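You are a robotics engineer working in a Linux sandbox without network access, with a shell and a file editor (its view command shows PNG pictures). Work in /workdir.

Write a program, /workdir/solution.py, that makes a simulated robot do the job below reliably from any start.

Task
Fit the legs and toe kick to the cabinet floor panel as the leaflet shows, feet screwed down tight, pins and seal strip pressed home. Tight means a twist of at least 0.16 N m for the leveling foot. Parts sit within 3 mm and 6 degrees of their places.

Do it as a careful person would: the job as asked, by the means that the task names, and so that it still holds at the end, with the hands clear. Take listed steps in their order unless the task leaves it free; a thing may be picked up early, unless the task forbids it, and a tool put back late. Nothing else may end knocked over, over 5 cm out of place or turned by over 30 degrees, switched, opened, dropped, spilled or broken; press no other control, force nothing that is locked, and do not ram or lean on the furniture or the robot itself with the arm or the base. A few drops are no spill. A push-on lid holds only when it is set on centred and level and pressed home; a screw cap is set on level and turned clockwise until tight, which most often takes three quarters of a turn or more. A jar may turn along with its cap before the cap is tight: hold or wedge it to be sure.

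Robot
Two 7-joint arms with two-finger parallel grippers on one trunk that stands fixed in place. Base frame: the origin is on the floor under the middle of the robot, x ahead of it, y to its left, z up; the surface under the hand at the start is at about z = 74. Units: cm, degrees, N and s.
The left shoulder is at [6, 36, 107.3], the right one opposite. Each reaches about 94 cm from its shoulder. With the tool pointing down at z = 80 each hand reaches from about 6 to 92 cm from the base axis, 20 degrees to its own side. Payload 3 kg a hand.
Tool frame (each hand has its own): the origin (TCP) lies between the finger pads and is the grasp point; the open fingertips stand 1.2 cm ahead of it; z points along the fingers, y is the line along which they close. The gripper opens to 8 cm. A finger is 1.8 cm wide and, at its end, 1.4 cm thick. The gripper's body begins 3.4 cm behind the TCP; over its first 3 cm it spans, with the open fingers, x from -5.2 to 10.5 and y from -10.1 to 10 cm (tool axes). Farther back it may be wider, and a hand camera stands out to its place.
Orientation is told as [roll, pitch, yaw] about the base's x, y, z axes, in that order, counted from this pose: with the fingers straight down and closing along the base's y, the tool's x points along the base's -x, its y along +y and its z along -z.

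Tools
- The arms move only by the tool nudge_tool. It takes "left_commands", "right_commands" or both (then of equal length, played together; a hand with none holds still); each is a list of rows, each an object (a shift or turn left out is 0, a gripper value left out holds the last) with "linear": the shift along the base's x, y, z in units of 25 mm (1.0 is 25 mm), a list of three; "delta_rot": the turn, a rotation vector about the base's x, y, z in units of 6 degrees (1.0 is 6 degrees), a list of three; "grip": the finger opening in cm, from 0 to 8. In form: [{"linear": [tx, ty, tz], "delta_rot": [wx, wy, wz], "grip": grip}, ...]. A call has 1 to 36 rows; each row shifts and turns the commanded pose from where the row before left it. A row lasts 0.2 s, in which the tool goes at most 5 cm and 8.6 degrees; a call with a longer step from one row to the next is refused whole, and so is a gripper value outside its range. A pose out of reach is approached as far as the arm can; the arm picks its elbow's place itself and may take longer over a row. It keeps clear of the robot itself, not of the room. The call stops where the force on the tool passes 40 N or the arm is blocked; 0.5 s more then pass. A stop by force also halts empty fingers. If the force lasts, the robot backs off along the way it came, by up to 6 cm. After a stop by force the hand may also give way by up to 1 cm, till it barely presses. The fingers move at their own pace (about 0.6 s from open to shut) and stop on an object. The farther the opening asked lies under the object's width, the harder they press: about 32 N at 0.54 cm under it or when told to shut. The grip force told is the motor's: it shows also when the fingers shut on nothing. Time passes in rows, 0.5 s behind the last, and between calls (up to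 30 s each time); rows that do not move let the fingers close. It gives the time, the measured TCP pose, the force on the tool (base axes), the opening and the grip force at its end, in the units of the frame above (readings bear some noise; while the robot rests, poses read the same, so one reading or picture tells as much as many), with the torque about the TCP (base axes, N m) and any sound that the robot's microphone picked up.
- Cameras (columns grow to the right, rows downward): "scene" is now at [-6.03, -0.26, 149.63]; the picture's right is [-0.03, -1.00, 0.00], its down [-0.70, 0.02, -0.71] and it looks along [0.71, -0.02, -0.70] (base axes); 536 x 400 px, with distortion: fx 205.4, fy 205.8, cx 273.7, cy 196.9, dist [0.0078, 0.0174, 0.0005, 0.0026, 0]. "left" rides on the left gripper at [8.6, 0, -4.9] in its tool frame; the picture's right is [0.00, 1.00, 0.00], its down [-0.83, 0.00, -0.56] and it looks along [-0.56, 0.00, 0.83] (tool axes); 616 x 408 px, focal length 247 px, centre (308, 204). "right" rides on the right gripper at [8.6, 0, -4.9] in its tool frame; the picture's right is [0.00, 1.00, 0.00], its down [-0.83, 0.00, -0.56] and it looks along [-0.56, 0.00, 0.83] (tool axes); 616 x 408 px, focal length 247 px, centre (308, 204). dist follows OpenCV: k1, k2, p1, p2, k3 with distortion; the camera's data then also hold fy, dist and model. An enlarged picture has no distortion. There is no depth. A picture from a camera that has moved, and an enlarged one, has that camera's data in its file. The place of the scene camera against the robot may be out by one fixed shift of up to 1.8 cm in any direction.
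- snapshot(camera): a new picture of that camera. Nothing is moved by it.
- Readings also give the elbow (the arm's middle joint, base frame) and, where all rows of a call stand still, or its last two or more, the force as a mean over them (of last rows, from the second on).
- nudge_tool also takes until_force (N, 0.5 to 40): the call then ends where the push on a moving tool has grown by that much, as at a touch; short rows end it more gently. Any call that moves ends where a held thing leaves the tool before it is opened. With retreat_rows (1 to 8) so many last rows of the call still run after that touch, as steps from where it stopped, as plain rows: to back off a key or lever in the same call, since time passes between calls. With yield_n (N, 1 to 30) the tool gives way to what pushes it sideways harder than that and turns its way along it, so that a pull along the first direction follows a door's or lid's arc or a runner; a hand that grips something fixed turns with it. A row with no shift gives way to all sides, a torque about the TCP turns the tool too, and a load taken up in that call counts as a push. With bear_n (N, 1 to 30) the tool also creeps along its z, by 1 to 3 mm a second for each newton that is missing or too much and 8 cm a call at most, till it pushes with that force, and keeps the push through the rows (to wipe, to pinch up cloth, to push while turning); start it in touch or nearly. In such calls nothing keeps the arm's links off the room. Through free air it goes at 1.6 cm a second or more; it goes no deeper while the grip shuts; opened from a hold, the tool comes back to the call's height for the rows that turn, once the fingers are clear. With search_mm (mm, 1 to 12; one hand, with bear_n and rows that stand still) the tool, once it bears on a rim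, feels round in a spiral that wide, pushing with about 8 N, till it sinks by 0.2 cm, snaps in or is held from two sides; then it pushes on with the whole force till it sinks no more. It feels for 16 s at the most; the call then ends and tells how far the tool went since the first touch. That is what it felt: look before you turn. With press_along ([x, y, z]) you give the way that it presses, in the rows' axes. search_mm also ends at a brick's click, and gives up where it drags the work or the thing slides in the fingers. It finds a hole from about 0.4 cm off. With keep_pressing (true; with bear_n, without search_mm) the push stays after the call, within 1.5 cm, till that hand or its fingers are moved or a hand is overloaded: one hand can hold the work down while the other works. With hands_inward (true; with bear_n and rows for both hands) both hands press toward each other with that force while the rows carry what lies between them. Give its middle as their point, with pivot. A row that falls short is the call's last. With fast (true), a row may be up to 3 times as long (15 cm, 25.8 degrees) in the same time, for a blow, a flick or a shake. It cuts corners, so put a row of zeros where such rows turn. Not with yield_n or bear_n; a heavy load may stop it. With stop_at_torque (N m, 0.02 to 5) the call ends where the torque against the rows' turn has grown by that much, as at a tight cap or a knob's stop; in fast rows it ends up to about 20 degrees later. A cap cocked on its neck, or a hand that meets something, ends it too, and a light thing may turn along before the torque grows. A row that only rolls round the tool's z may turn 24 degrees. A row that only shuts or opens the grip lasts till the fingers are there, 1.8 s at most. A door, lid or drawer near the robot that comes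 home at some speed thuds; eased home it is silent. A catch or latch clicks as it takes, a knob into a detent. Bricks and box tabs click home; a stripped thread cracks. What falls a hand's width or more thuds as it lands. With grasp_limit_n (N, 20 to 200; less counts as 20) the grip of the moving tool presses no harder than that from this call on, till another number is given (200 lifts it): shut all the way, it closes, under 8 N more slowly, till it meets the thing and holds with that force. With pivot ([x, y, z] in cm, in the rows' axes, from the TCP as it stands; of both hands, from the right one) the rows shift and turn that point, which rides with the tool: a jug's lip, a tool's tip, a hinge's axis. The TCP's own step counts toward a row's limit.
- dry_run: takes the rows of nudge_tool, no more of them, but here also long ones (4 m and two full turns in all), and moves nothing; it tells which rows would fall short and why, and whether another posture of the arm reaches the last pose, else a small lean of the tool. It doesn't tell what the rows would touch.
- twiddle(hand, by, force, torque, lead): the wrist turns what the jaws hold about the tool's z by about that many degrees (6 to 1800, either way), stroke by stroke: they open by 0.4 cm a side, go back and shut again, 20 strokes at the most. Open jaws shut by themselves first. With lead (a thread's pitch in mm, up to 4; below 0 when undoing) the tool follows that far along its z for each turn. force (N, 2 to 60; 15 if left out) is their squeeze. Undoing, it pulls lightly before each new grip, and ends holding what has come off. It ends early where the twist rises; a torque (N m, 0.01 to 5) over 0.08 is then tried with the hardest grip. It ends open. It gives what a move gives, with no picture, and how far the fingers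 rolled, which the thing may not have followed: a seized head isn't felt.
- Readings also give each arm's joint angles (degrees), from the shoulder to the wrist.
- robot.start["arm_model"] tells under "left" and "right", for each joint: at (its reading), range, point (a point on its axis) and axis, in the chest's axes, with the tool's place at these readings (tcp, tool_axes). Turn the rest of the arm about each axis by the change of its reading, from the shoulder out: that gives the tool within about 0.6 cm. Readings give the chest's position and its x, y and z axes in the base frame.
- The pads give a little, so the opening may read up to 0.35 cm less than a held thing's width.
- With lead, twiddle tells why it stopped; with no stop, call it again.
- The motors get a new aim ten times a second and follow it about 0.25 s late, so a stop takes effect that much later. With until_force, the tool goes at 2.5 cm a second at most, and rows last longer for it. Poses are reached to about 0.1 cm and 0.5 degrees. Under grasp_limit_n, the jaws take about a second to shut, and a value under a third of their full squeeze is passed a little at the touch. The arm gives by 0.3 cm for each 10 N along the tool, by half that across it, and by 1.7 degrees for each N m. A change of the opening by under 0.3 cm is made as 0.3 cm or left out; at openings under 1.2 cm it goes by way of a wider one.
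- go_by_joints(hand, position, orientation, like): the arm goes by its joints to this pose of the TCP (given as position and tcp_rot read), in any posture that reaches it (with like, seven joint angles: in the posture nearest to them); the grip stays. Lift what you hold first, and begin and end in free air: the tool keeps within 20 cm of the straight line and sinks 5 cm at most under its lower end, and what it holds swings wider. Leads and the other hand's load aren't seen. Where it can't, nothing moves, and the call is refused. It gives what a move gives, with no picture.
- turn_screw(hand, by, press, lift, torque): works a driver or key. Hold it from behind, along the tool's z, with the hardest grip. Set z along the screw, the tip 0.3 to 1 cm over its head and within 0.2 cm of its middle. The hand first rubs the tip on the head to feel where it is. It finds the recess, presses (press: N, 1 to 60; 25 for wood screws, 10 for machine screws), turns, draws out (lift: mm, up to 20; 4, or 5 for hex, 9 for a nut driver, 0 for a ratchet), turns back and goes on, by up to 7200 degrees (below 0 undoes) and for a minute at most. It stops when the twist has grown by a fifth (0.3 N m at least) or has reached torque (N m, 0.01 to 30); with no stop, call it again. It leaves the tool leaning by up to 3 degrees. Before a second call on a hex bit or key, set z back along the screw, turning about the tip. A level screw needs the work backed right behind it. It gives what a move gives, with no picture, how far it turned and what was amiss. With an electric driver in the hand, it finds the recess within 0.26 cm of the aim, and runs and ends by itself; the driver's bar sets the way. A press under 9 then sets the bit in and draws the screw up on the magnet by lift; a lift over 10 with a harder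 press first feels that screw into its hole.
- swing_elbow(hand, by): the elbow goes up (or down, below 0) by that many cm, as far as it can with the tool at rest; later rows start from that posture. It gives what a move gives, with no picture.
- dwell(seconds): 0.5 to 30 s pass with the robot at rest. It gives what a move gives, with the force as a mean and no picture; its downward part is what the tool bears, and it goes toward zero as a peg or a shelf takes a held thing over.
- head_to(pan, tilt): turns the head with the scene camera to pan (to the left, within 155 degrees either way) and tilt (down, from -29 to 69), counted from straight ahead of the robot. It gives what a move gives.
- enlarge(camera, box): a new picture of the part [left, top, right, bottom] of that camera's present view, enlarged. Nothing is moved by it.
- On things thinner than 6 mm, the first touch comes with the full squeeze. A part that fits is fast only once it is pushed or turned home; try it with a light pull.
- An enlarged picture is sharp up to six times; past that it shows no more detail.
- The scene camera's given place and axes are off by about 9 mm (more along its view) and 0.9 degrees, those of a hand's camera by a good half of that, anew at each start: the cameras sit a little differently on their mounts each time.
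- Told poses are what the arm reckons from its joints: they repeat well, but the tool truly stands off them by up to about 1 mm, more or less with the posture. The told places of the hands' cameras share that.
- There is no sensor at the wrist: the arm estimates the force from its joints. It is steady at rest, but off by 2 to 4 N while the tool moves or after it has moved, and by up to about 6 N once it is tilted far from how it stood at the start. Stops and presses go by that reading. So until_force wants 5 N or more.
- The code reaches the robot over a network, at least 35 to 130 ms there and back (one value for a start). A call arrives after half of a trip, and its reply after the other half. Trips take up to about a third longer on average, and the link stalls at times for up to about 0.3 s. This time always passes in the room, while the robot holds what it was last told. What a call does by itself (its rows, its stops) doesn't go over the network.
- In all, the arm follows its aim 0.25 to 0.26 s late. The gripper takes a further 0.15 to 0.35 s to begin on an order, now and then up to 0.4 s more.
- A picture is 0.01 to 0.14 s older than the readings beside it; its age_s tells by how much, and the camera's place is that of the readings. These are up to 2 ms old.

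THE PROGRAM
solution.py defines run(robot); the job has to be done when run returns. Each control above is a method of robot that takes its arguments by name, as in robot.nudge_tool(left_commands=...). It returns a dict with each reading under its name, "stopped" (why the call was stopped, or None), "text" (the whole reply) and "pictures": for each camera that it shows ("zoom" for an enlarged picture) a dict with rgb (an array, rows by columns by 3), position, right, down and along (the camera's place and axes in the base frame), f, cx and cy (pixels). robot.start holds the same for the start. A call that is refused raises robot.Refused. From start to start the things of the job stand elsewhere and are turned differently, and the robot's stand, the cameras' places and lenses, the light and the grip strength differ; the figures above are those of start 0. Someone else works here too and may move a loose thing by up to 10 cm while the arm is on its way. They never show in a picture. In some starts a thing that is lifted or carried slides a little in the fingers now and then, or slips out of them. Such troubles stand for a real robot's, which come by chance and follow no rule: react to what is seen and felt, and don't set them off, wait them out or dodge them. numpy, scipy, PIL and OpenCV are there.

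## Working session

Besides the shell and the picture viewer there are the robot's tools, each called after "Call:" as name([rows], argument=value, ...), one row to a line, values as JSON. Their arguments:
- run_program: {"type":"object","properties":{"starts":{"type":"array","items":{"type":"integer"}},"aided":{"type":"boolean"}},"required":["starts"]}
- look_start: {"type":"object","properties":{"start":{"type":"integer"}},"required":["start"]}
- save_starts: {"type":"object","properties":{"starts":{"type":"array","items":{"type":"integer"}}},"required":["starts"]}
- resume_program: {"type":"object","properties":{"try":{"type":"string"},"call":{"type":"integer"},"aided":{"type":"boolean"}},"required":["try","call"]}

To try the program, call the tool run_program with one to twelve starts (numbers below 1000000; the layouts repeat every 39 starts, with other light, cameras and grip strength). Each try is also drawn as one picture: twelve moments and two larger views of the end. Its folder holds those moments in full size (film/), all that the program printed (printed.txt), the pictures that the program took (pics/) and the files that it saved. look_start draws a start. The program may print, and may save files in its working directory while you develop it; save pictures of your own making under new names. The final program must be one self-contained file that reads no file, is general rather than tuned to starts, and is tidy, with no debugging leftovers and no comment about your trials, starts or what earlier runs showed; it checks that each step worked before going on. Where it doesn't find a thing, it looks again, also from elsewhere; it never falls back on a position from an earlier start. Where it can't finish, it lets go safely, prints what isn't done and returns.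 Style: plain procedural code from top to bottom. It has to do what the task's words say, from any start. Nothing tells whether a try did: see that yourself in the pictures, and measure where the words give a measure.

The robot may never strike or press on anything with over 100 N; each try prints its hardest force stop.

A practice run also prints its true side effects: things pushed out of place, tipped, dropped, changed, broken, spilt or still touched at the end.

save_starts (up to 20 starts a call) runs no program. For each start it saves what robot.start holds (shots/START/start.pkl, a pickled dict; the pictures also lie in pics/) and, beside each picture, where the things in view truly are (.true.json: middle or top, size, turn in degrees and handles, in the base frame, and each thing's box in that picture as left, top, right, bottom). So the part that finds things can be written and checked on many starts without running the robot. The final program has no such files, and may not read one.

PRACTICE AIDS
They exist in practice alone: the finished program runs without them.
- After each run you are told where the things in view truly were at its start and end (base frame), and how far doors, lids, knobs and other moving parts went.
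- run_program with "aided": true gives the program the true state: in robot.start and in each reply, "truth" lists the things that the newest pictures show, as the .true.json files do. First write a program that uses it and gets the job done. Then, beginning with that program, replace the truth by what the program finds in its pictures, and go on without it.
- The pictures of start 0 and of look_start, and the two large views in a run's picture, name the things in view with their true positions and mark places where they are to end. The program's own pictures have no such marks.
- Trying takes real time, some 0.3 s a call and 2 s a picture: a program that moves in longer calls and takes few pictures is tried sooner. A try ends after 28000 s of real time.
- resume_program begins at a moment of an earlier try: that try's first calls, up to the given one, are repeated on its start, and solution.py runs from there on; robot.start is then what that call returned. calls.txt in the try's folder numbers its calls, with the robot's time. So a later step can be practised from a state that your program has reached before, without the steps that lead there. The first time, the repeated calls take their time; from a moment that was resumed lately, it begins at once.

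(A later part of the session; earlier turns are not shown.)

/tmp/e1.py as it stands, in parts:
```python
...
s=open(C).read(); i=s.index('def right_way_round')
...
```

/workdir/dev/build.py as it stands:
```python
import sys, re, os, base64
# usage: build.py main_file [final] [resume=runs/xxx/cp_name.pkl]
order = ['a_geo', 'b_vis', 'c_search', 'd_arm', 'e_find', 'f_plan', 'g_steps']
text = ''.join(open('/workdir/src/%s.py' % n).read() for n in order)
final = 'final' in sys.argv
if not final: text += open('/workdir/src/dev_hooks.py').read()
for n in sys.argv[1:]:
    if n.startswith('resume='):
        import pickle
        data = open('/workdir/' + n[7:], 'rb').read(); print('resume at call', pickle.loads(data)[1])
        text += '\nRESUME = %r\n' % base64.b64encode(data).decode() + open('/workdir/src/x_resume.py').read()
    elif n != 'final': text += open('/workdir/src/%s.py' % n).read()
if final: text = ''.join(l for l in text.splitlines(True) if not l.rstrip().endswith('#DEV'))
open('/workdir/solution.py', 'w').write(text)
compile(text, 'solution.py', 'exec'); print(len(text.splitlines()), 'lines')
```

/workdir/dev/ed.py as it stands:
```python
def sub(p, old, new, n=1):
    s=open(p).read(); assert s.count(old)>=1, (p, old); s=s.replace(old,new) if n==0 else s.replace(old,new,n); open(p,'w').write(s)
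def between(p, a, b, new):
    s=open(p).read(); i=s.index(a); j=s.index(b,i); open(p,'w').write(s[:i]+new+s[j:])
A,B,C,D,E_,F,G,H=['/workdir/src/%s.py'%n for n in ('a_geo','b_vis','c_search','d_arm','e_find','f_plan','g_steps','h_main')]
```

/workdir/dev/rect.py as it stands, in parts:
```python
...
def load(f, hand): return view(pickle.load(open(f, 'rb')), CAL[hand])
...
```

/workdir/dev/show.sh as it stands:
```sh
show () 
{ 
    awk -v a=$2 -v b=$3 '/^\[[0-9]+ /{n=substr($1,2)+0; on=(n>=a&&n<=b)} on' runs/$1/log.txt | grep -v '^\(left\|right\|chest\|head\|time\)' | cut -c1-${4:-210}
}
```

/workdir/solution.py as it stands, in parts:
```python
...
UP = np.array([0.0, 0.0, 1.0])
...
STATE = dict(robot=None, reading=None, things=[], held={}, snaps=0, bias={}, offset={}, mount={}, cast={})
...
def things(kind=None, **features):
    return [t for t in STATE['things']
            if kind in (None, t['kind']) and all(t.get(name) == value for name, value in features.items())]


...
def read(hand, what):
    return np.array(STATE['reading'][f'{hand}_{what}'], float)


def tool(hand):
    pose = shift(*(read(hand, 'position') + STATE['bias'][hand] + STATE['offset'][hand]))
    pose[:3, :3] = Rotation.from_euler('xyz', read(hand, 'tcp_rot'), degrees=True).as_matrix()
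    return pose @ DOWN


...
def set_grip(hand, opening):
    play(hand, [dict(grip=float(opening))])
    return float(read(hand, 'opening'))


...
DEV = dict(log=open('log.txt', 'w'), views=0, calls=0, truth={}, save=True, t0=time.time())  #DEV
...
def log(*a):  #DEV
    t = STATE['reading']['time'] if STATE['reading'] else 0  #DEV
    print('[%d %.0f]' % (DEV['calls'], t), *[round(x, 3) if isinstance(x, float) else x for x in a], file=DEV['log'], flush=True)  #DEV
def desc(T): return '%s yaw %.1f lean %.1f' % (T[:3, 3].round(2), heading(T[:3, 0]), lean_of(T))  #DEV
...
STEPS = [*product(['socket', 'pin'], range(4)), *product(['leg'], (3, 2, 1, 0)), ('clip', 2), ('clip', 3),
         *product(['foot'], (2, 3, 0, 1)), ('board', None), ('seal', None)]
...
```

```bash
cd /workdir && . dev/show.sh; show 019_start39 190 240 200 | grep -v 'view\|refit work\|stage one'
```

```text
[190 400] in place pin 3 [-0.01 -0.   -0.04] yaw -135.2 lean 0.1 score 0.894 ('locking pin', [70.0, -7.7, 76.0], -134.0, 0, [74.6, 77.5])
[190 400] CHECKPOINT leg3_0 call 190
[190 400] choose leg left cost 0.226 [ 81.8  18.1  80.2 -54.5   0.   -0.    0. ] [ 70.  -11.3  82.5 -89.8   0.   -0.    0. ] open 4.6 at [0.  0.  6.2]
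[191 404]     . l 13  [81.86 18.07 84.66] [ -0.1   0.  -54.4] F [ 0.3  0.7 -0.6] g 4.64 0.1 
[192 404] refit leg by [-0.038 -0.046 -0.008] [-0.2  0.  -1.6] score 0.544
[193 406]     . l 3 {'until_force': 12} [81.79 18.03 81.72] [ -0.1   0.  -56.1] F [ 0.1 -1.  -0.3] g 4.64 0.2 
[194 408]     . l 4 {'until_force': 10} [81.79 18.05 80.12] [ -0.1   0.  -56.1] F [ 0.6  1.5 -0.6] g 4.64 0.2 
[195 410]     . l 1  [81.79 18.04 80.14] [ -0.1   0.  -56.1] F [ 0.8  1.6 -0.6] g 3.21 34.8 
[196 411]     . l 4  [81.79 17.99 82.66] [ -0.1   0.  -56.1] F [ 0.7  0.9 -2.1] g 3.21 35.1 
[197 412]     . l 13  [79.91 13.42 85.88] [  0.   -0.1 -61.7] F [ 2.1  0.7 -0.1] g 0.0 27.0 {'stopped': 'stopped in row 4 (left hand): the held thing left the tool'}
[197 412] TROUBLE the leg slipped out of the fingers
[198 414]     . l 5  [79.91 13.38 92.94] [ -0.1  -0.2 -61.7] F [ 1.7  1.  -2.3] g 0.0 27.0 
[198 414] CHECKPOINT leg3_1 call 198
[199 417]     . l 11  [74.5  13.42 91.76] [ 0.2  0.1 -0.1] F [ 1.7  1.1 -0.6] g 7.99 0.1 
[201 421]     . l 14  [79.18 16.01 92.45] [ -0.1  10.1 -75. ] F [ 1.   0.  -1.1] g 7.99 0.0 
[203 425]     . l 20  [76.43  9.19 91.78] [-0.3 -0.1 50.1] F [ 1.2  0.6 -0.6] g 7.99 0.1 
[204 425] search leg 31 [('[81.72 15.21 75.56] yaw -13.7 lean 89.9', 0.58), ('[79.69  6.5  75.52] yaw -6.1 lean 89.1', 0.4), ('[79.93  8.08 75.55] yaw -171.6 lean 91.3', 0.4), ('[78.27  6.9  75.64] ya
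[204 425] found again leg [81.72 15.21 75.56] yaw -13.7 lean 89.9 0.577 ('cabinet leg', [80.8, 11.6, 75.5], -14.0, 90, [73.6, 77.5])
[204 425] choose leg left cost 5.398 [ 80.9  11.7  75.8 -13.2  -0.3  -0.7   0. ] [ 63.5   0.   77.6 -15.7  -0.3  -0.7   0. ] open 8.0 at [-0.19  0.05  3.6 ]
[205 455]     . l 16  [80.9  11.65 80.33] [  0.1  -0.6 -13.1] F [1.2 1.3 1.9] g 7.99 0.0 
[206 455] refit leg by [ 0.111 -0.069 -0.136] [-0.5  1.  -0.9] score 0.711
[207 457]     . l 4 {'until_force': 12} [80.96 11.64 77.25] [ -0.5  -0.2 -14.1] F [-0.2  1.3 -0.4] g 7.99 0.0 
[208 458]     . l 4 {'until_force': 10} [81.   11.64 75.77] [ -0.5  -0.3 -14.1] F [ 1.7  1.8 -1.1] g 7.99 0.1 
[209 460]     . l 1  [80.97 11.66 75.73] [ -0.6   0.2 -14.1] F [ 2.1  2.4 -1.4] g 7.16 34.8 
[210 461]     . l 4  [81.02 11.64 78.16] [ -0.6   0.2 -14.1] F [ 0.9  0.8 -1.6] g 7.16 34.9 
[211 464]     . l 11  [63.42 -0.03 80.21] [  0.1  -0.9 -15.7] F [ 1.8  1.5 -0.7] g 7.16 34.8 
[212 467]     . l 10 {'until_force': 7} [63.59 -0.01 77.57] [ -0.1  -1.  -15.7] F [0.7 1.6 3.4] g 7.16 34.9 
[212 467] TROUBLE 8.06 is not a number from 0 to 8
[213 469]     . l 7  [63.51  0.04 92.74] [  0.1  -0.9 -15.7] F [ 0.9  2.6 -1. ] g 7.16 34.7 
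[213 469] CHECKPOINT leg3_2 call 213
[214 471]     . l 6  [58.2  -0.05 91.82] [-0.2 -0.1 -0.3] F [ 1.5  2.3 -2. ] g 7.99 0.0 {'heard': 'thud'}
[216 475]     . l 14  [62.9   2.6  92.48] [  0.   10.4 -74.9] F [ 0.8  3.4 -0.8] g 7.99 0.1 
[218 480]     . l 20  [60.02 -4.18 91.73] [ 0.1 -0.3 50.1] F [ 0.1  0.2 -0.1] g 7.99 0.0 
[219 480] search leg 19 [('[63.47  3.66 77.31] yaw -17.7 lean 88.8', 0.79), ('[61.82 -3.46 77.35] yaw 169.0 lean 90.7', 0.54), ('[63.94  5.22 76.99] yaw -29.0 lean 86.2', 0.42), ('[61.37 -5.99 77.01] 
[219 480] found again leg [63.47  3.66 77.31] yaw -17.7 lean 88.8 0.795 ('cabinet leg', [62.6, 0.1, 77.3], -13.0, 90, [75.4, 79.3])
[219 480] choose leg left cost 3.407 [  62.    -2.4   77.4 -103.3   32.9   -7.8    0. ] [  70.   -11.3   82.5 -105.4  -53.    14.6    0. ] open 4.6 at [0.  0.  6.2]
[220 480] dry every row is in reach
[221 509]     . l 31  [61.92 -2.29 81.89] [  -0.2   33.7 -103.6] F [-0.3  1.7 -1.4] g 4.59 0.1 
[222 509] refit leg by [-0.039  0.048  0.109] [ 1.6 -1.1  0.5] score 0.878
[223 511]     . l 3 {'until_force': 12} [62.14 -2.26 79.  ] [   1.    35.6 -102.1] F [ 1.4  1.3 -1.6] g 4.59 0.0 
[224 513]     . l 4 {'until_force': 10} [62.04 -2.39 77.44] [   0.8   35.6 -102.3] F [-0.1  1.5  0.3] g 4.62 0.4 
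[225 514]     . l 1  [61.96 -2.44 77.43] [   0.9   35.7 -102.2] F [ 1.   0.5 -3.6] g 3.0 34.7 
[226 515]     . l 4  [61.99 -2.35 79.91] [   1.    35.7 -102.2] F [ 0.3  1.4 -0.5] g 3.0 35.2 
[227 519]     . l 16  [ 70.02 -11.29  85.95] [  -0.3  -55.1 -105.1] F [0.8 1.7 0.2] g 3.0 35.1 
[228 519] held leg by [-0.044 -0.052  0.028] [-3.8  0.5 -2.4] score 0.648
[229 521]     . l 2 {'until_force': 12} [ 69.96 -11.09  85.04] [  -0.7  -55.  -109.1] F [0.9 2.7 0.7] g 3.0 35.3 
[230 522]     . l 2 {'until_force': 10} [ 70.06 -11.16  84.59] [  -0.7  -55.  -109. ] F [0.6 1.7 0.8] g 3.0 34.5 
[231 524]     . l 9 {'until_force': 9} [ 69.96 -11.29  82.65] [  -0.4  -55.2 -109.2] F [-0.8 -1.3  3.2] g 3.0 34.8 
[231 524] lowered [-0.044 -0.133 -0.062] [ 0.1 -0.1  0. ]
[232 526]     . l 1  [ 69.97 -11.28  82.64] [  -0.4  -55.2 -109.2] F [-0.3  1.5 -0.1] g 3.89 0.1 
[233 528]     . l 5  [ 69.98 -11.16  87.02] [  -0.4  -55.2 -109.2] F [ 0.6  2.3 -0.6] g 3.89 0.1 
[234 528] in place leg 3 [ 0.07 -0.   -0.01] yaw -179.0 lean 0.2 score 0.637 ('cabinet leg', [70.0, -11.3, 79.9], -90.0, 0, [76.3, 83.5])
[234 528] CHECKPOINT leg2_0 call 234
[234 528] choose leg left cost 0.054 [ 80.3  35.9  80.2 -93.6   0.   -0.    0. ] [ 69.7  11.1  82.6 -89.6   0.   -0.    0. ] open 4.6 at [0.  0.  6.2]
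[235 533]     . l 17  [80.4  35.88 84.7 ] [ -0.2  -0.1 -93.2] F [ 1.2  2.3 -0.8] g 4.59 0.0 
[236 533] refit leg by [-0.036 -0.015 -0.018] [-0.3  0.1 -0.5] score 0.62
[237 535]     . l 3 {'until_force': 12} [80.25 35.98 81.67] [ -0.3   0.  -94.3] F [1.9 1.5 0.3] g 4.59 0.1 
[238 536]     . l 4 {'until_force': 10} [80.32 35.89 80.18] [ -0.2   0.  -94.3] F [1.1 1.8 0.6] g 4.59 0.0 
[239 538]     . l 1  [80.23 35.89 80.2 ] [  0.3   0.  -94.3] F [3.4 0.  1.3] g 3.21 35.0 
[240 539]     . l 4  [80.21 35.86 82.55] [  0.2   0.  -94.3] F [-0.1  1.6 -0.4] g 3.21 35.1 
```

```bash
cd /workdir && grep -B1 "slipped out" runs/01[789]_start*/log.txt | grep -v '^--' | sed 's/runs.//; s/.log.txt//' | cut -c1-200 | grep -v TROUBLE; grep -h "slipped out" runs/0*/printed.txt | sort | uniq -c; cat src/x_resume.py src/x_test3.py
```

```text
017_start1-[121 316]     . l 4  [74.36 19.98 80.5 ] [  -0.1    0.  -121. ] F [1.  0.5 0.7] g 0.0 25.7 {'stopped': 'stopped in row 4 (left hand): the held thing left the tool'}
017_start1-[256 596]     . l 25  [90.01 29.91 89.52] [  0.1 -24.  -45.1] F [1.8 1.7 0.7] g 0.0 25.0 {'stopped': 'stopped in row 4 (left hand): the held thing left the tool'}
017_start1-[287 686]     . l 18  [52.97 10.94 85.96] [  0.  -24.  -61.2] F [ 1.7 -0.1  1.8] g 0.0 25.8 {'stopped': 'stopped in row 18 (left hand): the held thing left the tool'}
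018_start1-[145 364]     . l 27  [69.84 -9.88 81.95] [   0.2    0.  -114.8] F [1.  0.9 1.2] g 1.62 0.0 {'stopped': 'stopped in row 25 (left hand): the held thing left the tool'}
018_start16-[214 438]     . l 10  [82.41 24.37 85.9 ] [ 0.1 -0.4 23.2] F [0.9 0.1 0.9] g 0.0 23.7 {'stopped': 'stopped in row 4 (left hand): the held thing left the tool'}
018_start18-[93 220]     . l 8  [69.77 11.19 80.76] [  0.1  -0.1 -14.6] F [-0.5 -1.2 -1.5] g 3.07 0.1 {'stopped': 'stopped in row 8 (left hand): the held thing left the tool'}
018_start18-[389 1171]     . r 20  [ 72.38 -28.83  87.72] [ 0.2 -0.3 -0.2] F [-0.4 -1.1 -0.1] g 0.0 26.1 {'stopped': 'stopped in row 5 (right hand): the held thing left the tool'}
018_start18-[403 1222]     . r 20  [ 75.93 -28.75  84.31] [-0.5  0.2 -0.3] F [-1.6 -0.3  0.2] g 0.0 24.3 {'stopped': 'stopped in row 4 (right hand): the held thing left the tool'}
018_start5-[338 980]     . r 18  [ 68.39 -42.41  87.21] [-0.3  0.  14.2] F [-0.5  0.4  0.7] g 0.91 0.0 {'stopped': 'stopped in row 4 (right hand): the held thing left the tool'}
019_start12-[234 464]     . l 19  [56.63 -8.05 85.86] [ -0.2 -20.3 -13.3] F [-1.2 -0.1 -0.4] g 0.0 22.7 {'stopped': 'stopped in row 17 (left hand): the held thing left the tool'}
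019_start3-[229 485]     . l 25  [58.08 -2.22 90.6 ] [  0.3  -0.1 -27.7] F [ 0.3 -2.2 -0.9] g 0.0 28.0 {'stopped': 'stopped in row 19 (left hand): the held thing left the tool'}
019_start39-[197 412]     . l 13  [79.91 13.42 85.88] [  0.   -0.1 -61.7] F [ 2.1  0.7 -0.1] g 0.0 27.0 {'stopped': 'stopped in row 4 (left hand): the held thing left the tool'}
019_start40-[231 463]     . l 25  [75.29 13.65 90.53] [  0.2 -15.5  -6. ] F [-0.9  0.1 -0.2] g 0.0 21.9 {'stopped': 'stopped in row 13 (left hand): the held thing left the tool', 'heard': 'thud'}
      1 the foot slipped out of the fingers
      8 the leg slipped out of the fingers
      1 the pin slipped out of the fingers
      2 the seal slipped out of the fingers
      2 the socket slipped out of the fingers

_run = run
def run(robot):
    global get_ready
    resume(robot)
    bias = dict(STATE['bias']); offset = dict(STATE['offset'])
    for t in things(): t.setdefault('barred', []); t.setdefault('missed', [])
    def get_ready(): STATE['bias'], STATE['offset'] = bias, offset
    class R:
        Refused = robot.Refused
        start = dict(STATE['reading'], pictures={h: dict(position=[0,0,0], right=[1,0,0], down=[0,1,0], along=[0,0,1]) for h in HANDS})
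        def __getattr__(self, n): return getattr(robot, n)
    _run(R())


def begin(robot):
    STATE.update(robot=robot, reading=robot.start)
    for hand in HANDS:
        STATE['bias'][hand] = (camera_of(robot.start['pictures'][hand]) @ inv(MOUNT))[:3, 3] - read(hand, 'position')
        STATE['offset'][hand], STATE['mount'][hand] = np.zeros(3), np.eye(4)
    views = []
    for hand in HANDS[::-1]:
        withdraw(OTHER[hand])
        calibrate(hand)
        views += views_of(hand, np.array([88, 8 * SIDE[hand], TABLE + 6]), [(0, 0, -15)]) + survey(hand)[2:3]
    note_fixtures(views)


def nearest(kind):
    return min(things(kind, state='loose'), key=lambda t: t['pose'][0, 3] + 0.3 * abs(t['pose'][1, 3]))


STEPS = ([('socket', c) for c in (0, 1, 2, 3)] + [('pin', c) for c in (0, 1, 2, 3)] + [('leg', c) for c in (3, 2, 1, 0)]
         + [('clip', 2), ('clip', 3)] + [('foot', c) for c in (2, 3, 0, 1)] + [('board', None), ('seal', None)])


def run(robot):
    t0 = time.time()
    if not resume(robot):
        begin(robot)
    try:
        for kind, corner in STEPS:
            if on_panel(kind, corner):
                continue
            checkpoint('%s%s' % (kind, corner))
            if (kind, corner) == ('socket', 2):
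                pull_panel()
            set_in(nearest(kind), corner)
    except RuntimeError as e:
        log('TROUBLE', e); print(e)
    for hand in HANDS:
        if hand not in STATE['held']: withdraw(hand)
    log('real', time.time() - t0)
```

```bash
cd /workdir && cat > /tmp/e7.py <<'EOF'
exec(open('/workdir/dev/ed.py').read())
sub(D,"    play(hand, [dict(grip=float(opening))])","    play(hand, [dict(grip=min(float(opening), 8.0))])")
EOF
python3 /tmp/e7.py
cat > src/x_drop.py <<'EOF'


# practice harness: lets parts fall in mid carry to exercise the recovery
import random
DROP_KINDS = ['socket', 'pin', 'pin', 'leg', 'clip', 'foot', 'foot', 'seal']
PLAN, GIVEN_UP = {}, []
_play, _do_step, _run, _steps_left, _line_up = play, do_step, run, steps_left, line_up
def line_up(hand, corner, yaw):
    DEV['armed'] = PLAN.pop((STATE['held'][hand]['kind'], corner), None)
    return _line_up(hand, corner, yaw)
def play(hand, rows, **options):
    share = DEV.get('armed')
    if share is not None and hand in STATE['held']:
        DEV['armed'] = None
        k = int(share * (len(rows) - 1)); load = STATE['held'].pop(hand)
        rows = [dict(r) for r in rows[:k + 3]]; rows[max(k - 1, 0)]['grip'] = min(load['width'] + 1.2, 8)
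        _play(hand, rows)
        load.update(pose=tool(hand) @ load['grip'], state='lost')
        log('DROPPED', load['kind'], desc(load['pose']))
        raise RuntimeError(f"test drop of the {load['kind']}")
    return _play(hand, rows, **options)
COUNT = {}
def do_step(kind, corner):
    COUNT[kind, corner] = COUNT.get((kind, corner), 0) + 1
    if COUNT[kind, corner] > 8 and kind in ('pin', 'foot'):
        log('GIVEN UP', kind, corner); print('given up', kind, corner); GIVEN_UP.append((kind, corner))
        for t in things(kind):
            if t.get('strayed') and t['state'] == 'loose' or t['state'] == 'fitted' and not t['done']: t['state'] = 'fixed'
        STATE['things'] = [t for t in things() if not (t['kind'] == kind and t['state'] == 'lost')]
        return
    _do_step(kind, corner)
def steps_left(): return [s for s in _steps_left() if s not in GIVEN_UP]
def run(robot):
    rng = random.Random(int(robot.start['pictures']['scene']['rgb'].sum()))
    for kind in DROP_KINDS:
        PLAN[rng.choice([s for s in STEPS if s[0] == kind and s not in PLAN])] = rng.uniform(0.15, 1.0)
    log('PLAN', PLAN)
    _run(robot)
EOF
python3 dev/build.py h_main final && cp solution.py dev/final_019.py && python3 dev/build.py h_main x_drop
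```

```text
1779 lines
1881 lines
```

Call:
run_program(starts=[78,80,82,83,88,92,94,95,96,97], aided=true)

```text
start 78: the program ran to its end; ended at 825 s after 172 calls; force stops 0; side effects: leg socket0 on the floor; picture: runs/020_start78/film.png
truly, at the start (base frame, cm): cabinet floor panel middle [69.0, -1.9, 74.9], turned -91.0 degrees; leg socket middle [57.3, 36.9, 77.1], turned -89.0 degrees; cabinet leg middle [86.1, 39.8, 77.6], turned -75.0 degrees; leg socket middle [57.5, 25.4, 77.1], turned -89.0 degrees; cabinet leg middle [80.3, 35.9, 77.6], turned -95.0 degrees; leg socket middle [65.3, 37.0, 77.1], turned -89.0 degrees; cabinet leg middle [84.1, 29.0, 77.6], turned -58.0 degrees; leg socket middle [65.5, 25.5, 77.1], turned -89.0 degrees; cabinet leg middle [81.8, 18.0, 77.6], turned -57.0 degrees; toe kick clip middle [76.3, -32.8, 75.7], turned -88.0 degrees; toe kick clip middle [86.3, -40.1, 75.7], turned -77.0 degrees; toe kick board middle [72.7, -22.1, 78.7], turned 0.0 degrees; locking pin middle [72.3, 39.2, 76.3], turned -89.0 degrees; leveling foot middle [59.0, -36.2, 76.3], turned -90.0 degrees; locking pin middle [72.4, 33.7, 76.3], turned -89.0 degrees; leveling foot middle [58.9, -44.4, 76.3], turned -90.0 degrees
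truly, at the end (base frame, cm): cabinet floor panel middle [69.0, -1.9, 74.9], turned -91.0 degrees; cabinet leg middle [86.1, 39.8, 77.6], turned -75.0 degrees; leg socket middle [59.5, 8.2, 76.3], turned -90.0 degrees; cabinet leg middle [80.3, 35.9, 77.6], turned -95.0 degrees; leg socket middle [65.3, 37.0, 77.1], turned -89.0 degrees; cabinet leg middle [84.1, 29.0, 77.6], turned -58.0 degrees; leg socket middle [65.5, 25.5, 77.1], turned -89.0 degrees; cabinet leg middle [81.8, 18.0, 77.6], turned -57.0 degrees; toe kick clip middle [76.3, -32.8, 75.7], turned -88.0 degrees; toe kick clip middle [86.3, -40.1, 75.7], turned -77.0 degrees; toe kick board middle [72.7, -22.1, 78.7], turned 0.0 degrees; locking pin middle [72.3, 39.2, 76.3], turned -89.0 degrees; leveling foot middle [59.0, -36.2, 76.3], turned -90.0 degrees; locking pin middle [72.4, 33.7, 76.3], turned -89.0 degrees; leveling foot middle [58.9, -44.4, 76.3], turned -90.0 degrees; locking pin middle [72.4, 28.2, 76.3], turned -89.0 degrees
test drop of the socket
the socket lies where no hand can get at it
the socket lies where no hand can get at it
the socket lies where no hand can get at it
the socket lies where no hand can get at it
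the socket lies where no hand can get at it
the socket lies where no hand can get at it
the socket lies where no hand can get at it
the socket lies where no hand can get at it
Not done: near right socket, far left socket, far right socket, near left pin, near right pin, far left pin, far right pin, far right leg, far left leg, near right leg, near left leg, far left clip, far right clip, far left foot, far right foot, near left foot, near right foot, board, seal.

start 80: the program ran to its end; ended at 3216 s after 997 calls; force stops 1, the hardest at 40 N; side effects: none; picture: runs/020_start80/film.png
truly, at the start (base frame, cm): cabinet floor panel middle [70.1, 1.2, 74.9], turned -85.0 degrees; leg socket middle [61.2, 38.0, 77.1], turned -93.0 degrees; cabinet leg middle [88.1, 43.0, 77.6], turned -91.0 degrees; leg socket middle [60.6, 26.5, 77.1], turned -93.0 degrees; cabinet leg middle [91.1, 34.2, 77.6], turned -69.0 degrees; leg socket middle [69.2, 37.6, 77.1], turned -93.0 degrees; cabinet leg middle [93.8, 25.0, 77.6], turned -90.0 degrees; leg socket middle [68.6, 26.1, 77.1], turned -93.0 degrees; cabinet leg middle [84.4, 21.6, 77.6], turned -69.0 degrees; toe kick clip middle [76.8, -34.3, 75.7], turned -58.0 degrees; toe kick clip middle [86.3, -37.3, 75.7], turned -118.0 degrees; toe kick board middle [71.9, -20.7, 78.7], turned -4.0 degrees; locking pin middle [76.3, 39.4, 76.3], turned -93.0 degrees; leveling foot middle [59.1, -33.7, 76.3], turned -99.0 degrees; locking pin middle [76.0, 33.9, 76.3], turned -93.0 degrees; leveling foot middle [57.7, -41.8, 76.3], turned -99.0 degrees
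truly, at the end (base frame, cm): 
test drop of the socket
test drop of the pin
test drop of the pin
the pin did not come to lie between the fingers
test drop of the leg
test drop of the clip
test drop of the foot
the foot is not where it was
the foot is not where it was
the foot is not where it was
the foot is not where it was
the foot is not where it was
the foot is not where it was
the foot is not where it was
given up foot 2
the right hand did not get where it was sent (None)
the right hand did not get where it was sent (None)
the right hand did not get where it was sent (None)
the right hand did not get where it was sent (None)
the right hand did not get where it was sent (None)
the right hand did not get where it was sent (None)
the right hand did not get where it was sent (None)
test drop of the foot
test drop of the seal
Not done: seal.

start 82: the program ran to its end; ended at 2600 s after 730 calls; force stops 0; side effects: none; picture: runs/020_start82/film.png
truly, at the start (base frame, cm): cabinet floor panel middle [72.8, 0.5, 74.9], turned -89.0 degrees; leg socket middle [59.7, 37.4, 77.1], turned -96.0 degrees; cabinet leg middle [89.3, 29.4, 77.6], turned -98.0 degrees; leg socket middle [58.5, 26.0, 77.1], turned -96.0 degrees; cabinet leg middle [82.1, 33.1, 77.6], turned -65.0 degrees; leg socket middle [67.7, 36.5, 77.1], turned -96.0 degrees; cabinet leg middle [93.5, 23.4, 77.6], turned -50.0 degrees; leg socket middle [66.4, 25.1, 77.1], turned -96.0 degrees; cabinet leg middle [82.7, 26.1, 77.6], turned -88.0 degrees; toe kick clip middle [79.4, -34.3, 75.7], turned -115.0 degrees; toe kick clip middle [77.7, -43.2, 75.7], turned -87.0 degrees; toe kick board middle [68.8, -22.7, 78.7], turned 1.0 degrees; locking pin middle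 [74.9, 37.9, 76.3], turned -96.0 degrees; leveling foot middle [58.4, -35.7, 76.3], turned -85.0 degrees; locking pin middle [74.3, 32.4, 76.3], turned -96.0 degrees; leveling foot middle [59.2, -43.9, 76.3], turned -85.0 degrees
truly, at the end (base frame, cm): cabinet floor panel middle [62.4, 0.0, 74.9], turned -89.0 degrees; leg socket middle [53.1, -10.2, 76.3], turned 90.0 degrees; cabinet leg middle [53.1, -11.4, 79.9], turned 178.0 degrees; leg socket middle [52.7, 9.9, 76.3], turned -90.0 degrees; cabinet leg middle [69.6, 11.4, 79.9], turned -88.0 degrees; leg socket middle [70.1, -9.9, 76.3], turned 90.0 degrees; cabinet leg middle [52.8, 11.0, 79.9], turned -2.0 degrees; leg socket middle [69.7, 10.2, 76.3], turned -89.0 degrees; cabinet leg middle [70.1, -11.0, 79.9], turned -91.0 degrees; toe kick clip middle [70.4, 11.4, 79.8], turned -89.0 degrees; toe kick clip middle [70.9, -11.0, 79.8], turned -89.0 degrees; toe kick board middle [73.9, 0.3, 80.0], turned -89.0 degrees; locking pin middle [70.1, -7.5, 76.0], turned -124.0 degrees; leveling foot middle [69.6, 11.4, 83.2], turned -15.0 degrees; locking pin middle [69.8, 7.7, 76.0], turned -159.0 degrees; leveling foot middle [70.1, -11.0, 83.2], turned 152.0 degrees
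test drop of the socket
test drop of the pin
test drop of the pin
test drop of the leg
test drop of the clip
test drop of the foot
the foot did not go into its place
test drop of the foot
test drop of the seal
the seal did not come to lie between the fingers
the seal lies where no hand can get at it
the seal did not come to lie between the fingers
the seal lies where no hand can get at it
the seal lies where no hand can get at it
the seal lies where no hand can get at it
the seal lies where no hand can get at it
the seal lies where no hand can get at it
the seal lies where no hand can get at it
Not done: seal.

start 83: the program ran to its end; ended at 1323 s after 470 calls; force stops 1, the hardest at 42 N; side effects: none; picture: runs/020_start83/film.png
truly, at the start (base frame, cm): cabinet floor panel middle [71.5, -0.7, 74.9], turned -91.0 degrees; leg socket middle [58.4, 39.8, 77.1], turned -89.0 degrees; cabinet leg middle [92.2, 40.9, 77.6], turned -85.0 degrees; leg socket middle [58.7, 28.3, 77.1], turned -89.0 degrees; cabinet leg middle [88.2, 34.8, 77.6], turned -56.0 degrees; leg socket middle [66.4, 39.9, 77.1], turned -89.0 degrees; cabinet leg middle [93.4, 24.3, 77.6], turned -54.0 degrees; leg socket middle [66.7, 28.5, 77.1], turned -89.0 degrees; cabinet leg middle [82.9, 25.0, 77.6], turned -85.0 degrees; toe kick clip middle [77.2, -35.5, 75.7], turned -70.0 degrees; toe kick clip middle [85.9, -44.6, 75.7], turned -91.0 degrees; toe kick board middle [73.9, -22.0, 78.7], turned -5.0 degrees; locking pin middle [73.4, 42.2, 76.3], turned -89.0 degrees; leveling foot middle [59.0, -35.1, 76.3], turned -85.0 degrees; locking pin middle [73.5, 36.7, 76.3], turned -89.0 degrees; leveling foot middle [59.8, -43.2, 76.3], turned -85.0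 degrees
truly, at the end (base frame, cm): cabinet floor panel middle [56.0, -16.5, 74.9], turned -91.0 degrees; leg socket middle [46.2, -26.3, 76.3], turned 88.0 degrees; cabinet leg middle [92.2, 40.9, 77.6], turned -85.0 degrees; leg socket middle [46.7, -6.2, 76.3], turned -92.0 degrees; cabinet leg middle [65.8, 1.1, 75.5], turned -99.0 degrees; leg socket middle [63.3, -26.7, 76.3], turned 89.0 degrees; cabinet leg middle [93.4, 24.3, 77.6], turned -54.0 degrees; leg socket middle [63.7, -6.6, 76.3], turned -91.0 degrees; cabinet leg middle [63.3, -27.8, 79.9], turned -91.0 degrees; toe kick clip middle [77.0, -41.0, 75.7], turned -72.0 degrees; toe kick clip middle [85.9, -44.6, 75.7], turned -91.0 degrees; toe kick board middle [72.7, -34.8, 78.7], turned -1.0 degrees; locking pin middle [63.3, -24.2, 76.0], turned -90.0 degrees; leveling foot middle [59.4, -41.3, 76.3], turned -91.0 degrees; locking pin middle [63.6, -9.0, 76.0], turned -121.0 degrees; leveling foot middle [59.2, -49.5, 76.3], turned -91.0 degrees
test drop of the socket
test drop of the pin
test drop of the pin
test drop of the leg
the leg did not come to lie between the fingers
the leg did not come to lie between the fingers
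the leg did not come to lie between the fingers
the leg did not come to lie between the fingers
the leg did not come to lie between the fingers
the leg slipped out of the fingers
the leg lies where no hand can get at it
the leg lies where no hand can get at it
Not done: far left leg, near right leg, near left leg, far left clip, far right clip, far left foot, far right foot, near left foot, near right foot, board, seal.

start 88: the program ran to its end; ended at 2281 s after 781 calls; force stops 1, the hardest at 41 N; side effects: none; picture: runs/020_start88/film.png
truly, at the start (base frame, cm): cabinet floor panel middle [73.7, -0.8, 74.9], turned -84.0 degrees; leg socket middle [59.7, 38.6, 77.1], turned -84.0 degrees; cabinet leg middle [83.7, 42.9, 77.6], turned -106.0 degrees; leg socket middle [60.8, 27.2, 77.1], turned -84.0 degrees; cabinet leg middle [94.8, 28.8, 77.6], turned -126.0 degrees; leg socket middle [67.6, 39.4, 77.1], turned -84.0 degrees; cabinet leg middle [83.5, 31.4, 77.6], turned -78.0 degrees; leg socket middle [68.8, 28.0, 77.1], turned -84.0 degrees; cabinet leg middle [84.9, 22.2, 77.6], turned -91.0 degrees; toe kick clip middle [82.9, -34.9, 75.7], turned -78.0 degrees; toe kick clip middle [90.8, -35.8, 75.7], turned -74.0 degrees; toe kick board middle [72.7, -22.1, 78.7], turned 0.0 degrees; locking pin middle [74.4, 42.2, 76.3], turned -84.0 degrees; leveling foot middle [61.4, -34.5, 76.3], turned -88.0 degrees; locking pin middle [74.9, 36.8, 76.3], turned -84.0 degrees; leveling foot middle [61.8, -42.7, 76.3], turned -88.0 degrees
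truly, at the end (base frame, cm): cabinet floor panel middle [62.4, 0.0, 74.9], turned -90.0 degrees; leg socket middle [53.0, -10.1, 76.3], turned 90.0 degrees; cabinet leg middle [83.7, 42.9, 77.6], turned -106.0 degrees; leg socket middle [52.8, 9.9, 76.3], turned -90.0 degrees; cabinet leg middle [94.8, 28.8, 77.6], turned -126.0 degrees; leg socket middle [70.0, -10.0, 76.3], turned 91.0 degrees; cabinet leg middle [63.4, 0.0, 79.4], turned -89.0 degrees; leg socket middle [70.7, 11.9, 76.3], turned 38.0 degrees; cabinet leg middle [70.0, -11.1, 79.9], turned -90.0 degrees; toe kick clip middle [82.9, -34.9, 75.7], turned -78.0 degrees; toe kick clip middle [90.8, -35.8, 75.7], turned -74.0 degrees; toe kick board middle [72.7, -22.1, 78.7], turned 0.0 degrees; locking pin middle [70.0, -7.6, 76.0], turned -129.0 degrees; leveling foot middle [61.4, -34.5, 76.3], turned -88.0 degrees; locking pin middle [69.9, 11.5, 77.3], turned -36.0 degrees; leveling foot middle [61.8, -42.7, 76.3], turned -88.0 degrees
the socket slipped out of the fingers
test drop of the socket
test drop of the pin
the pin does not sit in its place
test drop of the pin
the pin lies where no hand can get at it
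the pin did not come to lie between the fingers
the pin lies where no hand can get at it
the pin lies where no hand can get at it
the pin lies where no hand can get at it
the pin lies where no hand can get at it
the pin lies where no hand can get at it
given up pin 2
the leg did not go into its place
the leg did not go into its place
the leg did not go into its place
the leg did not go into its place
the leg did not go into its place
the leg did not go into its place
the leg did not go into its place
the leg did not go into its place
the leg did not go into its place
the leg did not go into its place
Not done: far left leg, near right leg, near left leg, far left clip, far right clip, far left foot, far right foot, near left foot, near right foot, board, seal.

start 92: the program ran to its end; ended at 3075 s after 820 calls; force stops 0; side effects: leg tube0 on the floor; picture: runs/020_start92/film.png
truly, at the start (base frame, cm): cabinet floor panel middle [75.6, 0.1, 74.9], turned -86.0 degrees; leg socket middle [60.0, 39.9, 77.1], turned -97.0 degrees; cabinet leg middle [90.9, 39.9, 77.6], turned -81.0 degrees; leg socket middle [58.6, 28.5, 77.1], turned -97.0 degrees; cabinet leg middle [81.3, 37.3, 77.6], turned -100.0 degrees; leg socket middle [68.0, 39.0, 77.1], turned -97.0 degrees; cabinet leg middle [81.7, 29.1, 77.6], turned -76.0 degrees; leg socket middle [66.5, 27.5, 77.1], turned -97.0 degrees; cabinet leg middle [85.3, 22.2, 77.6], turned -101.0 degrees; toe kick clip middle [78.2, -36.2, 75.7], turned -91.0 degrees; toe kick clip middle [90.9, -39.4, 75.7], turned -120.0 degrees; toe kick board middle [72.0, -22.6, 78.7], turned 1.0 degrees; locking pin middle [75.2, 40.2, 76.3], turned -97.0 degrees; leveling foot middle [61.2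, -33.9, 76.3], turned -89.0 degrees; locking pin middle [74.5, 34.8, 76.3], turned -97.0 degrees; leveling foot middle [61.3, -42.1, 76.3], turned -89.0 degrees
truly, at the end (base frame, cm): cabinet floor panel middle [62.5, 0.0, 74.9], turned -90.0 degrees; leg socket middle [53.0, -10.1, 76.3], turned 91.0 degrees; cabinet leg middle [42.6, 26.9, 1.5], turned 106.0 degrees; leg socket middle [51.8, 10.7, 76.3], turned -161.0 degrees; cabinet leg middle [53.0, -11.3, 79.9], turned -180.0 degrees; leg socket middle [70.0, -10.0, 76.3], turned 90.0 degrees; cabinet leg middle [70.0, -11.1, 79.9], turned -89.0 degrees; leg socket middle [69.9, 10.1, 76.3], turned -89.0 degrees; cabinet leg middle [69.8, 11.2, 79.9], turned -89.0 degrees; toe kick clip middle [78.2, -36.2, 75.7], turned -91.0 degrees; toe kick clip middle [90.9, -39.4, 75.7], turned -120.0 degrees; toe kick board middle [72.0, -22.6, 78.7], turned 1.0 degrees; locking pin middle [70.0, -7.6, 76.0], turned -174.0 degrees; leveling foot middle [61.2, -33.9, 76.3], turned -89.0 degrees; locking pin middle [69.9, 7.6, 76.0], turned -166.0 degrees; leveling foot middle [61.3, -42.1, 76.3], turned -89.0 degrees
test drop of the socket
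test drop of the pin
test drop of the pin
the pin does not sit in its place
test drop of the leg
the leg is not where it was
the leg is not where it was
the leg lies where no hand can get at it
the leg was not found again
the leg was not found again
the leg was not found again
the leg was not found again
Not done: near left leg, far left clip, far right clip, far left foot, far right foot, near left foot, near right foot, board, seal.

start 94: the program ran to its end; ended at 5479 s after 1132 calls; force stops 0; side effects: none; picture: runs/020_start94/film.png
truly, at the start (base frame, cm): cabinet floor panel middle [70.2, -2.4, 74.9], turned -89.0 degrees; leg socket middle [58.4, 33.9, 77.1], turned -75.0 degrees; cabinet leg middle [92.7, 28.7, 77.6], turned -58.0 degrees; leg socket middle [61.4, 22.8, 77.1], turned -75.0 degrees; cabinet leg middle [85.7, 32.9, 77.6], turned -83.0 degrees; leg socket middle [66.2, 35.9, 77.1], turned -75.0 degrees; cabinet leg middle [84.6, 26.9, 77.6], turned -98.0 degrees; leg socket middle [69.2, 24.8, 77.1], turned -75.0 degrees; cabinet leg middle [85.5, 19.6, 77.6], turned -103.0 degrees; toe kick clip middle [77.8, -33.4, 75.7], turned -84.0 degrees; toe kick clip middle [86.7, -38.5, 75.7], turned -108.0 degrees; toe kick board middle [72.7, -22.1, 78.7], turned 0.0 degrees; locking pin middle [72.4, 39.8, 76.3], turned -75.0 degrees; leveling foot middle [58.7, -35.1, 76.3], turned -84.0 degrees; locking pin middle [73.8, 34.5, 76.3], turned -75.0 degrees; leveling foot middle [59.5, -43.2, 76.3], turned -84.0 degrees
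truly, at the end (base frame, cm): cabinet floor panel middle [62.4, -0.3, 74.9], turned -90.0 degrees; leg socket middle [52.3, -10.5, 76.3], turned 125.0 degrees; cabinet leg middle [52.9, 10.9, 79.9], turned -90.0 degrees; leg socket middle [52.9, 9.7, 76.3], turned -90.0 degrees; cabinet leg middle [53.0, -11.4, 79.9], turned -55.0 degrees; leg socket middle [69.9, -10.3, 76.3], turned 89.0 degrees; cabinet leg middle [70.0, 10.9, 79.9], turned -93.0 degrees; leg socket middle [70.0, 9.8, 76.3], turned -91.0 degrees; cabinet leg middle [69.9, -11.5, 79.9], turned 87.0 degrees; toe kick clip middle [70.7, 10.9, 79.7], turned -93.0 degrees; toe kick clip middle [70.6, -11.5, 79.7], turned -89.0 degrees; toe kick board middle [73.6, -22.5, 78.7], turned -4.0 degrees; locking pin middle [70.0, -7.9, 76.0], turned -30.0 degrees; leveling foot middle [70.0, 10.9, 83.2], turned -152.0 degrees; locking pin middle [69.9, 7.3, 76.0], turned -104.0 degrees; leveling foot middle [69.9, -11.5, 83.2], turned -140.0 degrees
test drop of the socket
test drop of the pin
the pin lies where no hand can get at it
the pin lies where no hand can get at it
the pin lies where no hand can get at it
the pin did not come to lie between the fingers
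given up pin 1
test drop of the pin
the left hand did not get where it was sent (None)
test drop of the leg
the leg is not where it was
test drop of the clip
test drop of the foot
test drop of the foot
the foot lies where no hand can get at it
the foot lies where no hand can get at it
the foot lies where no hand can get at it
the foot lies where no hand can get at it
given up foot 0
the foot does not sit in its place
the foot is not fast
the foot does not sit in its place
the foot is not fast
the foot lies where no hand can get at it
the foot lies where no hand can get at it
the foot lies where no hand can get at it
the foot lies where no hand can get at it
given up foot 1
the right hand did not get where it was sent (None)
the right hand did not get where it was sent (None)
the right hand did not get where it was sent (None)
the right hand did not get where it was sent (None)
the right hand did not get where it was sent (None)
the right hand did not get where it was sent (None)
the right hand did not get where it was sent (None)
the right hand did not get where it was sent (None)
the right hand did not get where it was sent (None)
the right hand did not get where it was sent (None)
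Not done: board, seal.

start 95: the program ran to its end; ended at 2148 s after 638 calls; force stops 0; side effects: none; picture: runs/020_start95/film.png
truly, at the start (base frame, cm): cabinet floor panel middle [72.7, -0.4, 74.9], turned -99.0 degrees; leg socket middle [57.9, 36.6, 77.1], turned -87.0 degrees; cabinet leg middle [95.8, 37.5, 77.6], turned -77.0 degrees; leg socket middle [58.6, 25.1, 77.1], turned -87.0 degrees; cabinet leg middle [85.0, 36.8, 77.6], turned -72.0 degrees; leg socket middle [65.9, 37.0, 77.1], turned -87.0 degrees; cabinet leg middle [89.6, 23.9, 77.6], turned -118.0 degrees; leg socket middle [66.6, 25.6, 77.1], turned -87.0 degrees; cabinet leg middle [81.0, 26.2, 77.6], turned -121.0 degrees; toe kick clip middle [81.9, -34.7, 75.7], turned -99.0 degrees; toe kick clip middle [88.8, -42.6, 75.7], turned -83.0 degrees; toe kick board middle [70.0, -22.6, 78.7], turned 2.0 degrees; locking pin middle [72.8, 39.6, 76.3], turned -87.0 degrees; leveling foot middle [58.0, -34.9, 76.3], turned -89.0 degrees; locking pin middle [73.1, 34.1, 76.3], turned -87.0 degrees; leveling foot middle [58.2, -43.1, 76.3], turned -89.0 degrees
truly, at the end (base frame, cm): cabinet floor panel middle [62.6, 0.1, 74.9], turned -89.0 degrees; leg socket middle [53.3, -10.1, 76.3], turned 89.0 degrees; cabinet leg middle [53.0, 11.1, 79.9], turned -92.0 degrees; leg socket middle [53.0, 10.0, 76.3], turned -91.0 degrees; cabinet leg middle [70.0, 11.3, 79.9], turned -92.0 degrees; leg socket middle [70.3, -9.9, 76.3], turned 89.0 degrees; cabinet leg middle [53.2, -11.2, 79.9], turned 177.0 degrees; leg socket middle [70.0, 10.2, 76.3], turned -90.0 degrees; cabinet leg middle [70.2, -11.0, 79.9], turned 179.0 degrees; toe kick clip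 middle [70.7, 11.3, 79.7], turned -90.0 degrees; toe kick clip middle [70.9, -11.0, 79.7], turned -90.0 degrees; toe kick board middle [74.1, 0.2, 79.9], turned -90.0 degrees; locking pin middle [70.2, -7.5, 76.0], turned -113.0 degrees; leveling foot middle [70.0, 11.3, 83.2], turned -99.0 degrees; locking pin middle [70.1, 7.7, 76.0], turned -115.0 degrees; leveling foot middle [70.2, -11.0, 83.2], turned 129.0 degrees
test drop of the socket
test drop of the pin
the pin is not where it was
test drop of the pin
test drop of the leg
test drop of the clip
test drop of the foot
test drop of the foot
test drop of the seal
Not done: seal.

start 96: the program ran to its end; ended at 2098 s after 820 calls; force stops 0; side effects: leg pin3 on the floor; picture: runs/020_start96/film.png
truly, at the start (base frame, cm): cabinet floor panel middle [72.9, -1.9, 74.9], turned -90.0 degrees; leg socket middle [61.2, 38.6, 77.1], turned -104.0 degrees; cabinet leg middle [85.2, 41.7, 77.6], turned -99.0 degrees; leg socket middle [58.4, 27.4, 77.1], turned -104.0 degrees; cabinet leg middle [84.4, 33.1, 77.6], turned -78.0 degrees; leg socket middle [69.0, 36.6, 77.1], turned -104.0 degrees; cabinet leg middle [85.6, 26.9, 77.6], turned -96.0 degrees; leg socket middle [66.1, 25.5, 77.1], turned -104.0 degrees; cabinet leg middle [84.3, 19.8, 77.6], turned -83.0 degrees; toe kick clip middle [79.9, -35.4, 75.7], turned -110.0 degrees; toe kick clip middle [82.2, -43.2, 75.7], turned -81.0 degrees; toe kick board middle [73.2, -22.4, 78.7], turned -2.0 degrees; locking pin middle [76.3, 36.9, 76.3], turned -104.0 degrees; leveling foot middle [60.3, -35.6, 76.3], turned -81.0 degrees; locking pin middle [74.9, 31.6, 76.3], turned -104.0 degrees; leveling foot middle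 [61.6, -43.7, 76.3], turned -81.0 degrees
truly, at the end (base frame, cm): cabinet floor panel middle [62.5, -0.1, 74.9], turned -90.0 degrees; leg socket middle [53.0, -10.1, 76.3], turned 91.0 degrees; cabinet leg middle [85.2, 41.7, 77.6], turned -99.0 degrees; leg socket middle [52.9, 9.9, 76.3], turned -95.0 degrees; cabinet leg middle [63.7, -0.1, 79.4], turned -67.0 degrees; leg socket middle [70.0, -10.1, 76.3], turned 90.0 degrees; cabinet leg middle [70.0, 11.1, 79.9], turned 180.0 degrees; leg socket middle [70.0, 10.0, 76.3], turned -90.0 degrees; cabinet leg middle [70.0, -11.3, 79.9], turned -90.0 degrees; toe kick clip middle [79.9, -35.4, 75.7], turned -110.0 degrees; toe kick clip middle [82.2, -43.2, 75.7], turned -81.0 degrees; toe kick board middle [73.2, -22.4, 78.7], turned -2.0 degrees; locking pin middle [70.0, -7.7, 76.0], turned -165.0 degrees; leveling foot middle [60.3, -35.6, 76.3], turned -81.0 degrees; locking pin middle [70.0, 7.5, 76.0], turned -165.0 degrees; leveling foot middle [61.6, -43.7, 76.3], turned -81.0 degrees
test drop of the socket
test drop of the pin
the pin was not found again
the pin was not found again
the pin was not found again
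the pin was not found again
the pin was not found again
the pin was not found again
the pin was not found again
given up pin 0
test drop of the pin
test drop of the leg
the left hand did not get where it was sent (None)
the left hand did not get where it was sent (None)
the left hand did not get where it was sent (None)
the left hand did not get where it was sent (None)
the left hand did not get where it was sent (None)
the left hand did not get where it was sent (None)
the left hand did not get where it was sent (None)
the left hand did not get where it was sent (None)
the left hand did not get where it was sent (None)
the left hand did not get where it was sent (None)
Not done: near right leg, near left leg, far left clip, far right clip, far left foot, far right foot, near left foot, near right foot, board, seal.

start 97: the program ran to its end; ended at 2317 s after 654 calls; force stops 0; side effects: none; picture: runs/020_start97/film.png
truly, at the start (base frame, cm): cabinet floor panel middle [75.1, -0.9, 74.9], turned -96.0 degrees; leg socket middle [61.4, 41.0, 77.1], turned -91.0 degrees; cabinet leg middle [95.9, 35.3, 77.6], turned -69.0 degrees; leg socket middle [61.1, 29.5, 77.1], turned -91.0 degrees; cabinet leg middle [91.4, 25.8, 77.6], turned -81.0 degrees; leg socket middle [69.4, 40.8, 77.1], turned -91.0 degrees; cabinet leg middle [76.3, 20.3, 77.6], turned -90.0 degrees; leg socket middle [69.1, 29.3, 77.1], turned -91.0 degrees; cabinet leg middle [84.9, 22.8, 77.6], turned -117.0 degrees; toe kick clip middle [86.7, -35.0, 75.7], turned -74.0 degrees; toe kick clip middle [79.7, -43.4, 75.7], turned -76.0 degrees; toe kick board middle [73.3, -22.2, 78.7], turned -1.0 degrees; locking pin middle [76.4, 42.7, 76.3], turned -91.0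 degrees; leveling foot middle [62.0, -34.0, 76.3], turned -87.0 degrees; locking pin middle [76.3, 37.2, 76.3], turned -91.0 degrees; leveling foot middle [62.5, -42.2, 76.3], turned -87.0 degrees
truly, at the end (base frame, cm): cabinet floor panel middle [62.3, 0.2, 74.9], turned -89.0 degrees; leg socket middle [52.8, -10.0, 76.3], turned 89.0 degrees; cabinet leg middle [52.7, 11.3, 79.9], turned -92.0 degrees; leg socket middle [52.7, 10.1, 76.3], turned -91.0 degrees; cabinet leg middle [52.8, -11.1, 79.9], turned -92.0 degrees; leg socket middle [69.8, -9.8, 76.3], turned 89.0 degrees; cabinet leg middle [69.9, -10.9, 79.9], turned -91.0 degrees; leg socket middle [69.6, 10.3, 76.3], turned -90.0 degrees; cabinet leg middle [69.6, 11.4, 79.9], turned -92.0 degrees; toe kick clip middle [70.5, -10.9, 79.7], turned -90.0 degrees; toe kick clip middle [70.3, 11.5, 79.7], turned -89.0 degrees; toe kick board middle [73.6, 0.2, 79.9], turned -89.0 degrees; locking pin middle [69.8, -7.4, 76.0], turned -136.0 degrees; leveling foot middle [69.6, 11.4, 83.2], turned -94.0 degrees; locking pin middle [69.7, 7.8, 76.0], turned -148.0 degrees; leveling foot middle [69.9, -10.9, 83.2], turned -114.0 degrees
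test drop of the socket
test drop of the pin
the pin is not where it was
test drop of the pin
test drop of the leg
test drop of the clip
the clip did not come to lie between the fingers
the clip did not come to lie between the fingers
the clip did not come to lie between the fingers
the clip did not come to lie between the fingers
test drop of the foot
test drop of the foot
test drop of the seal
Not done: seal.
```

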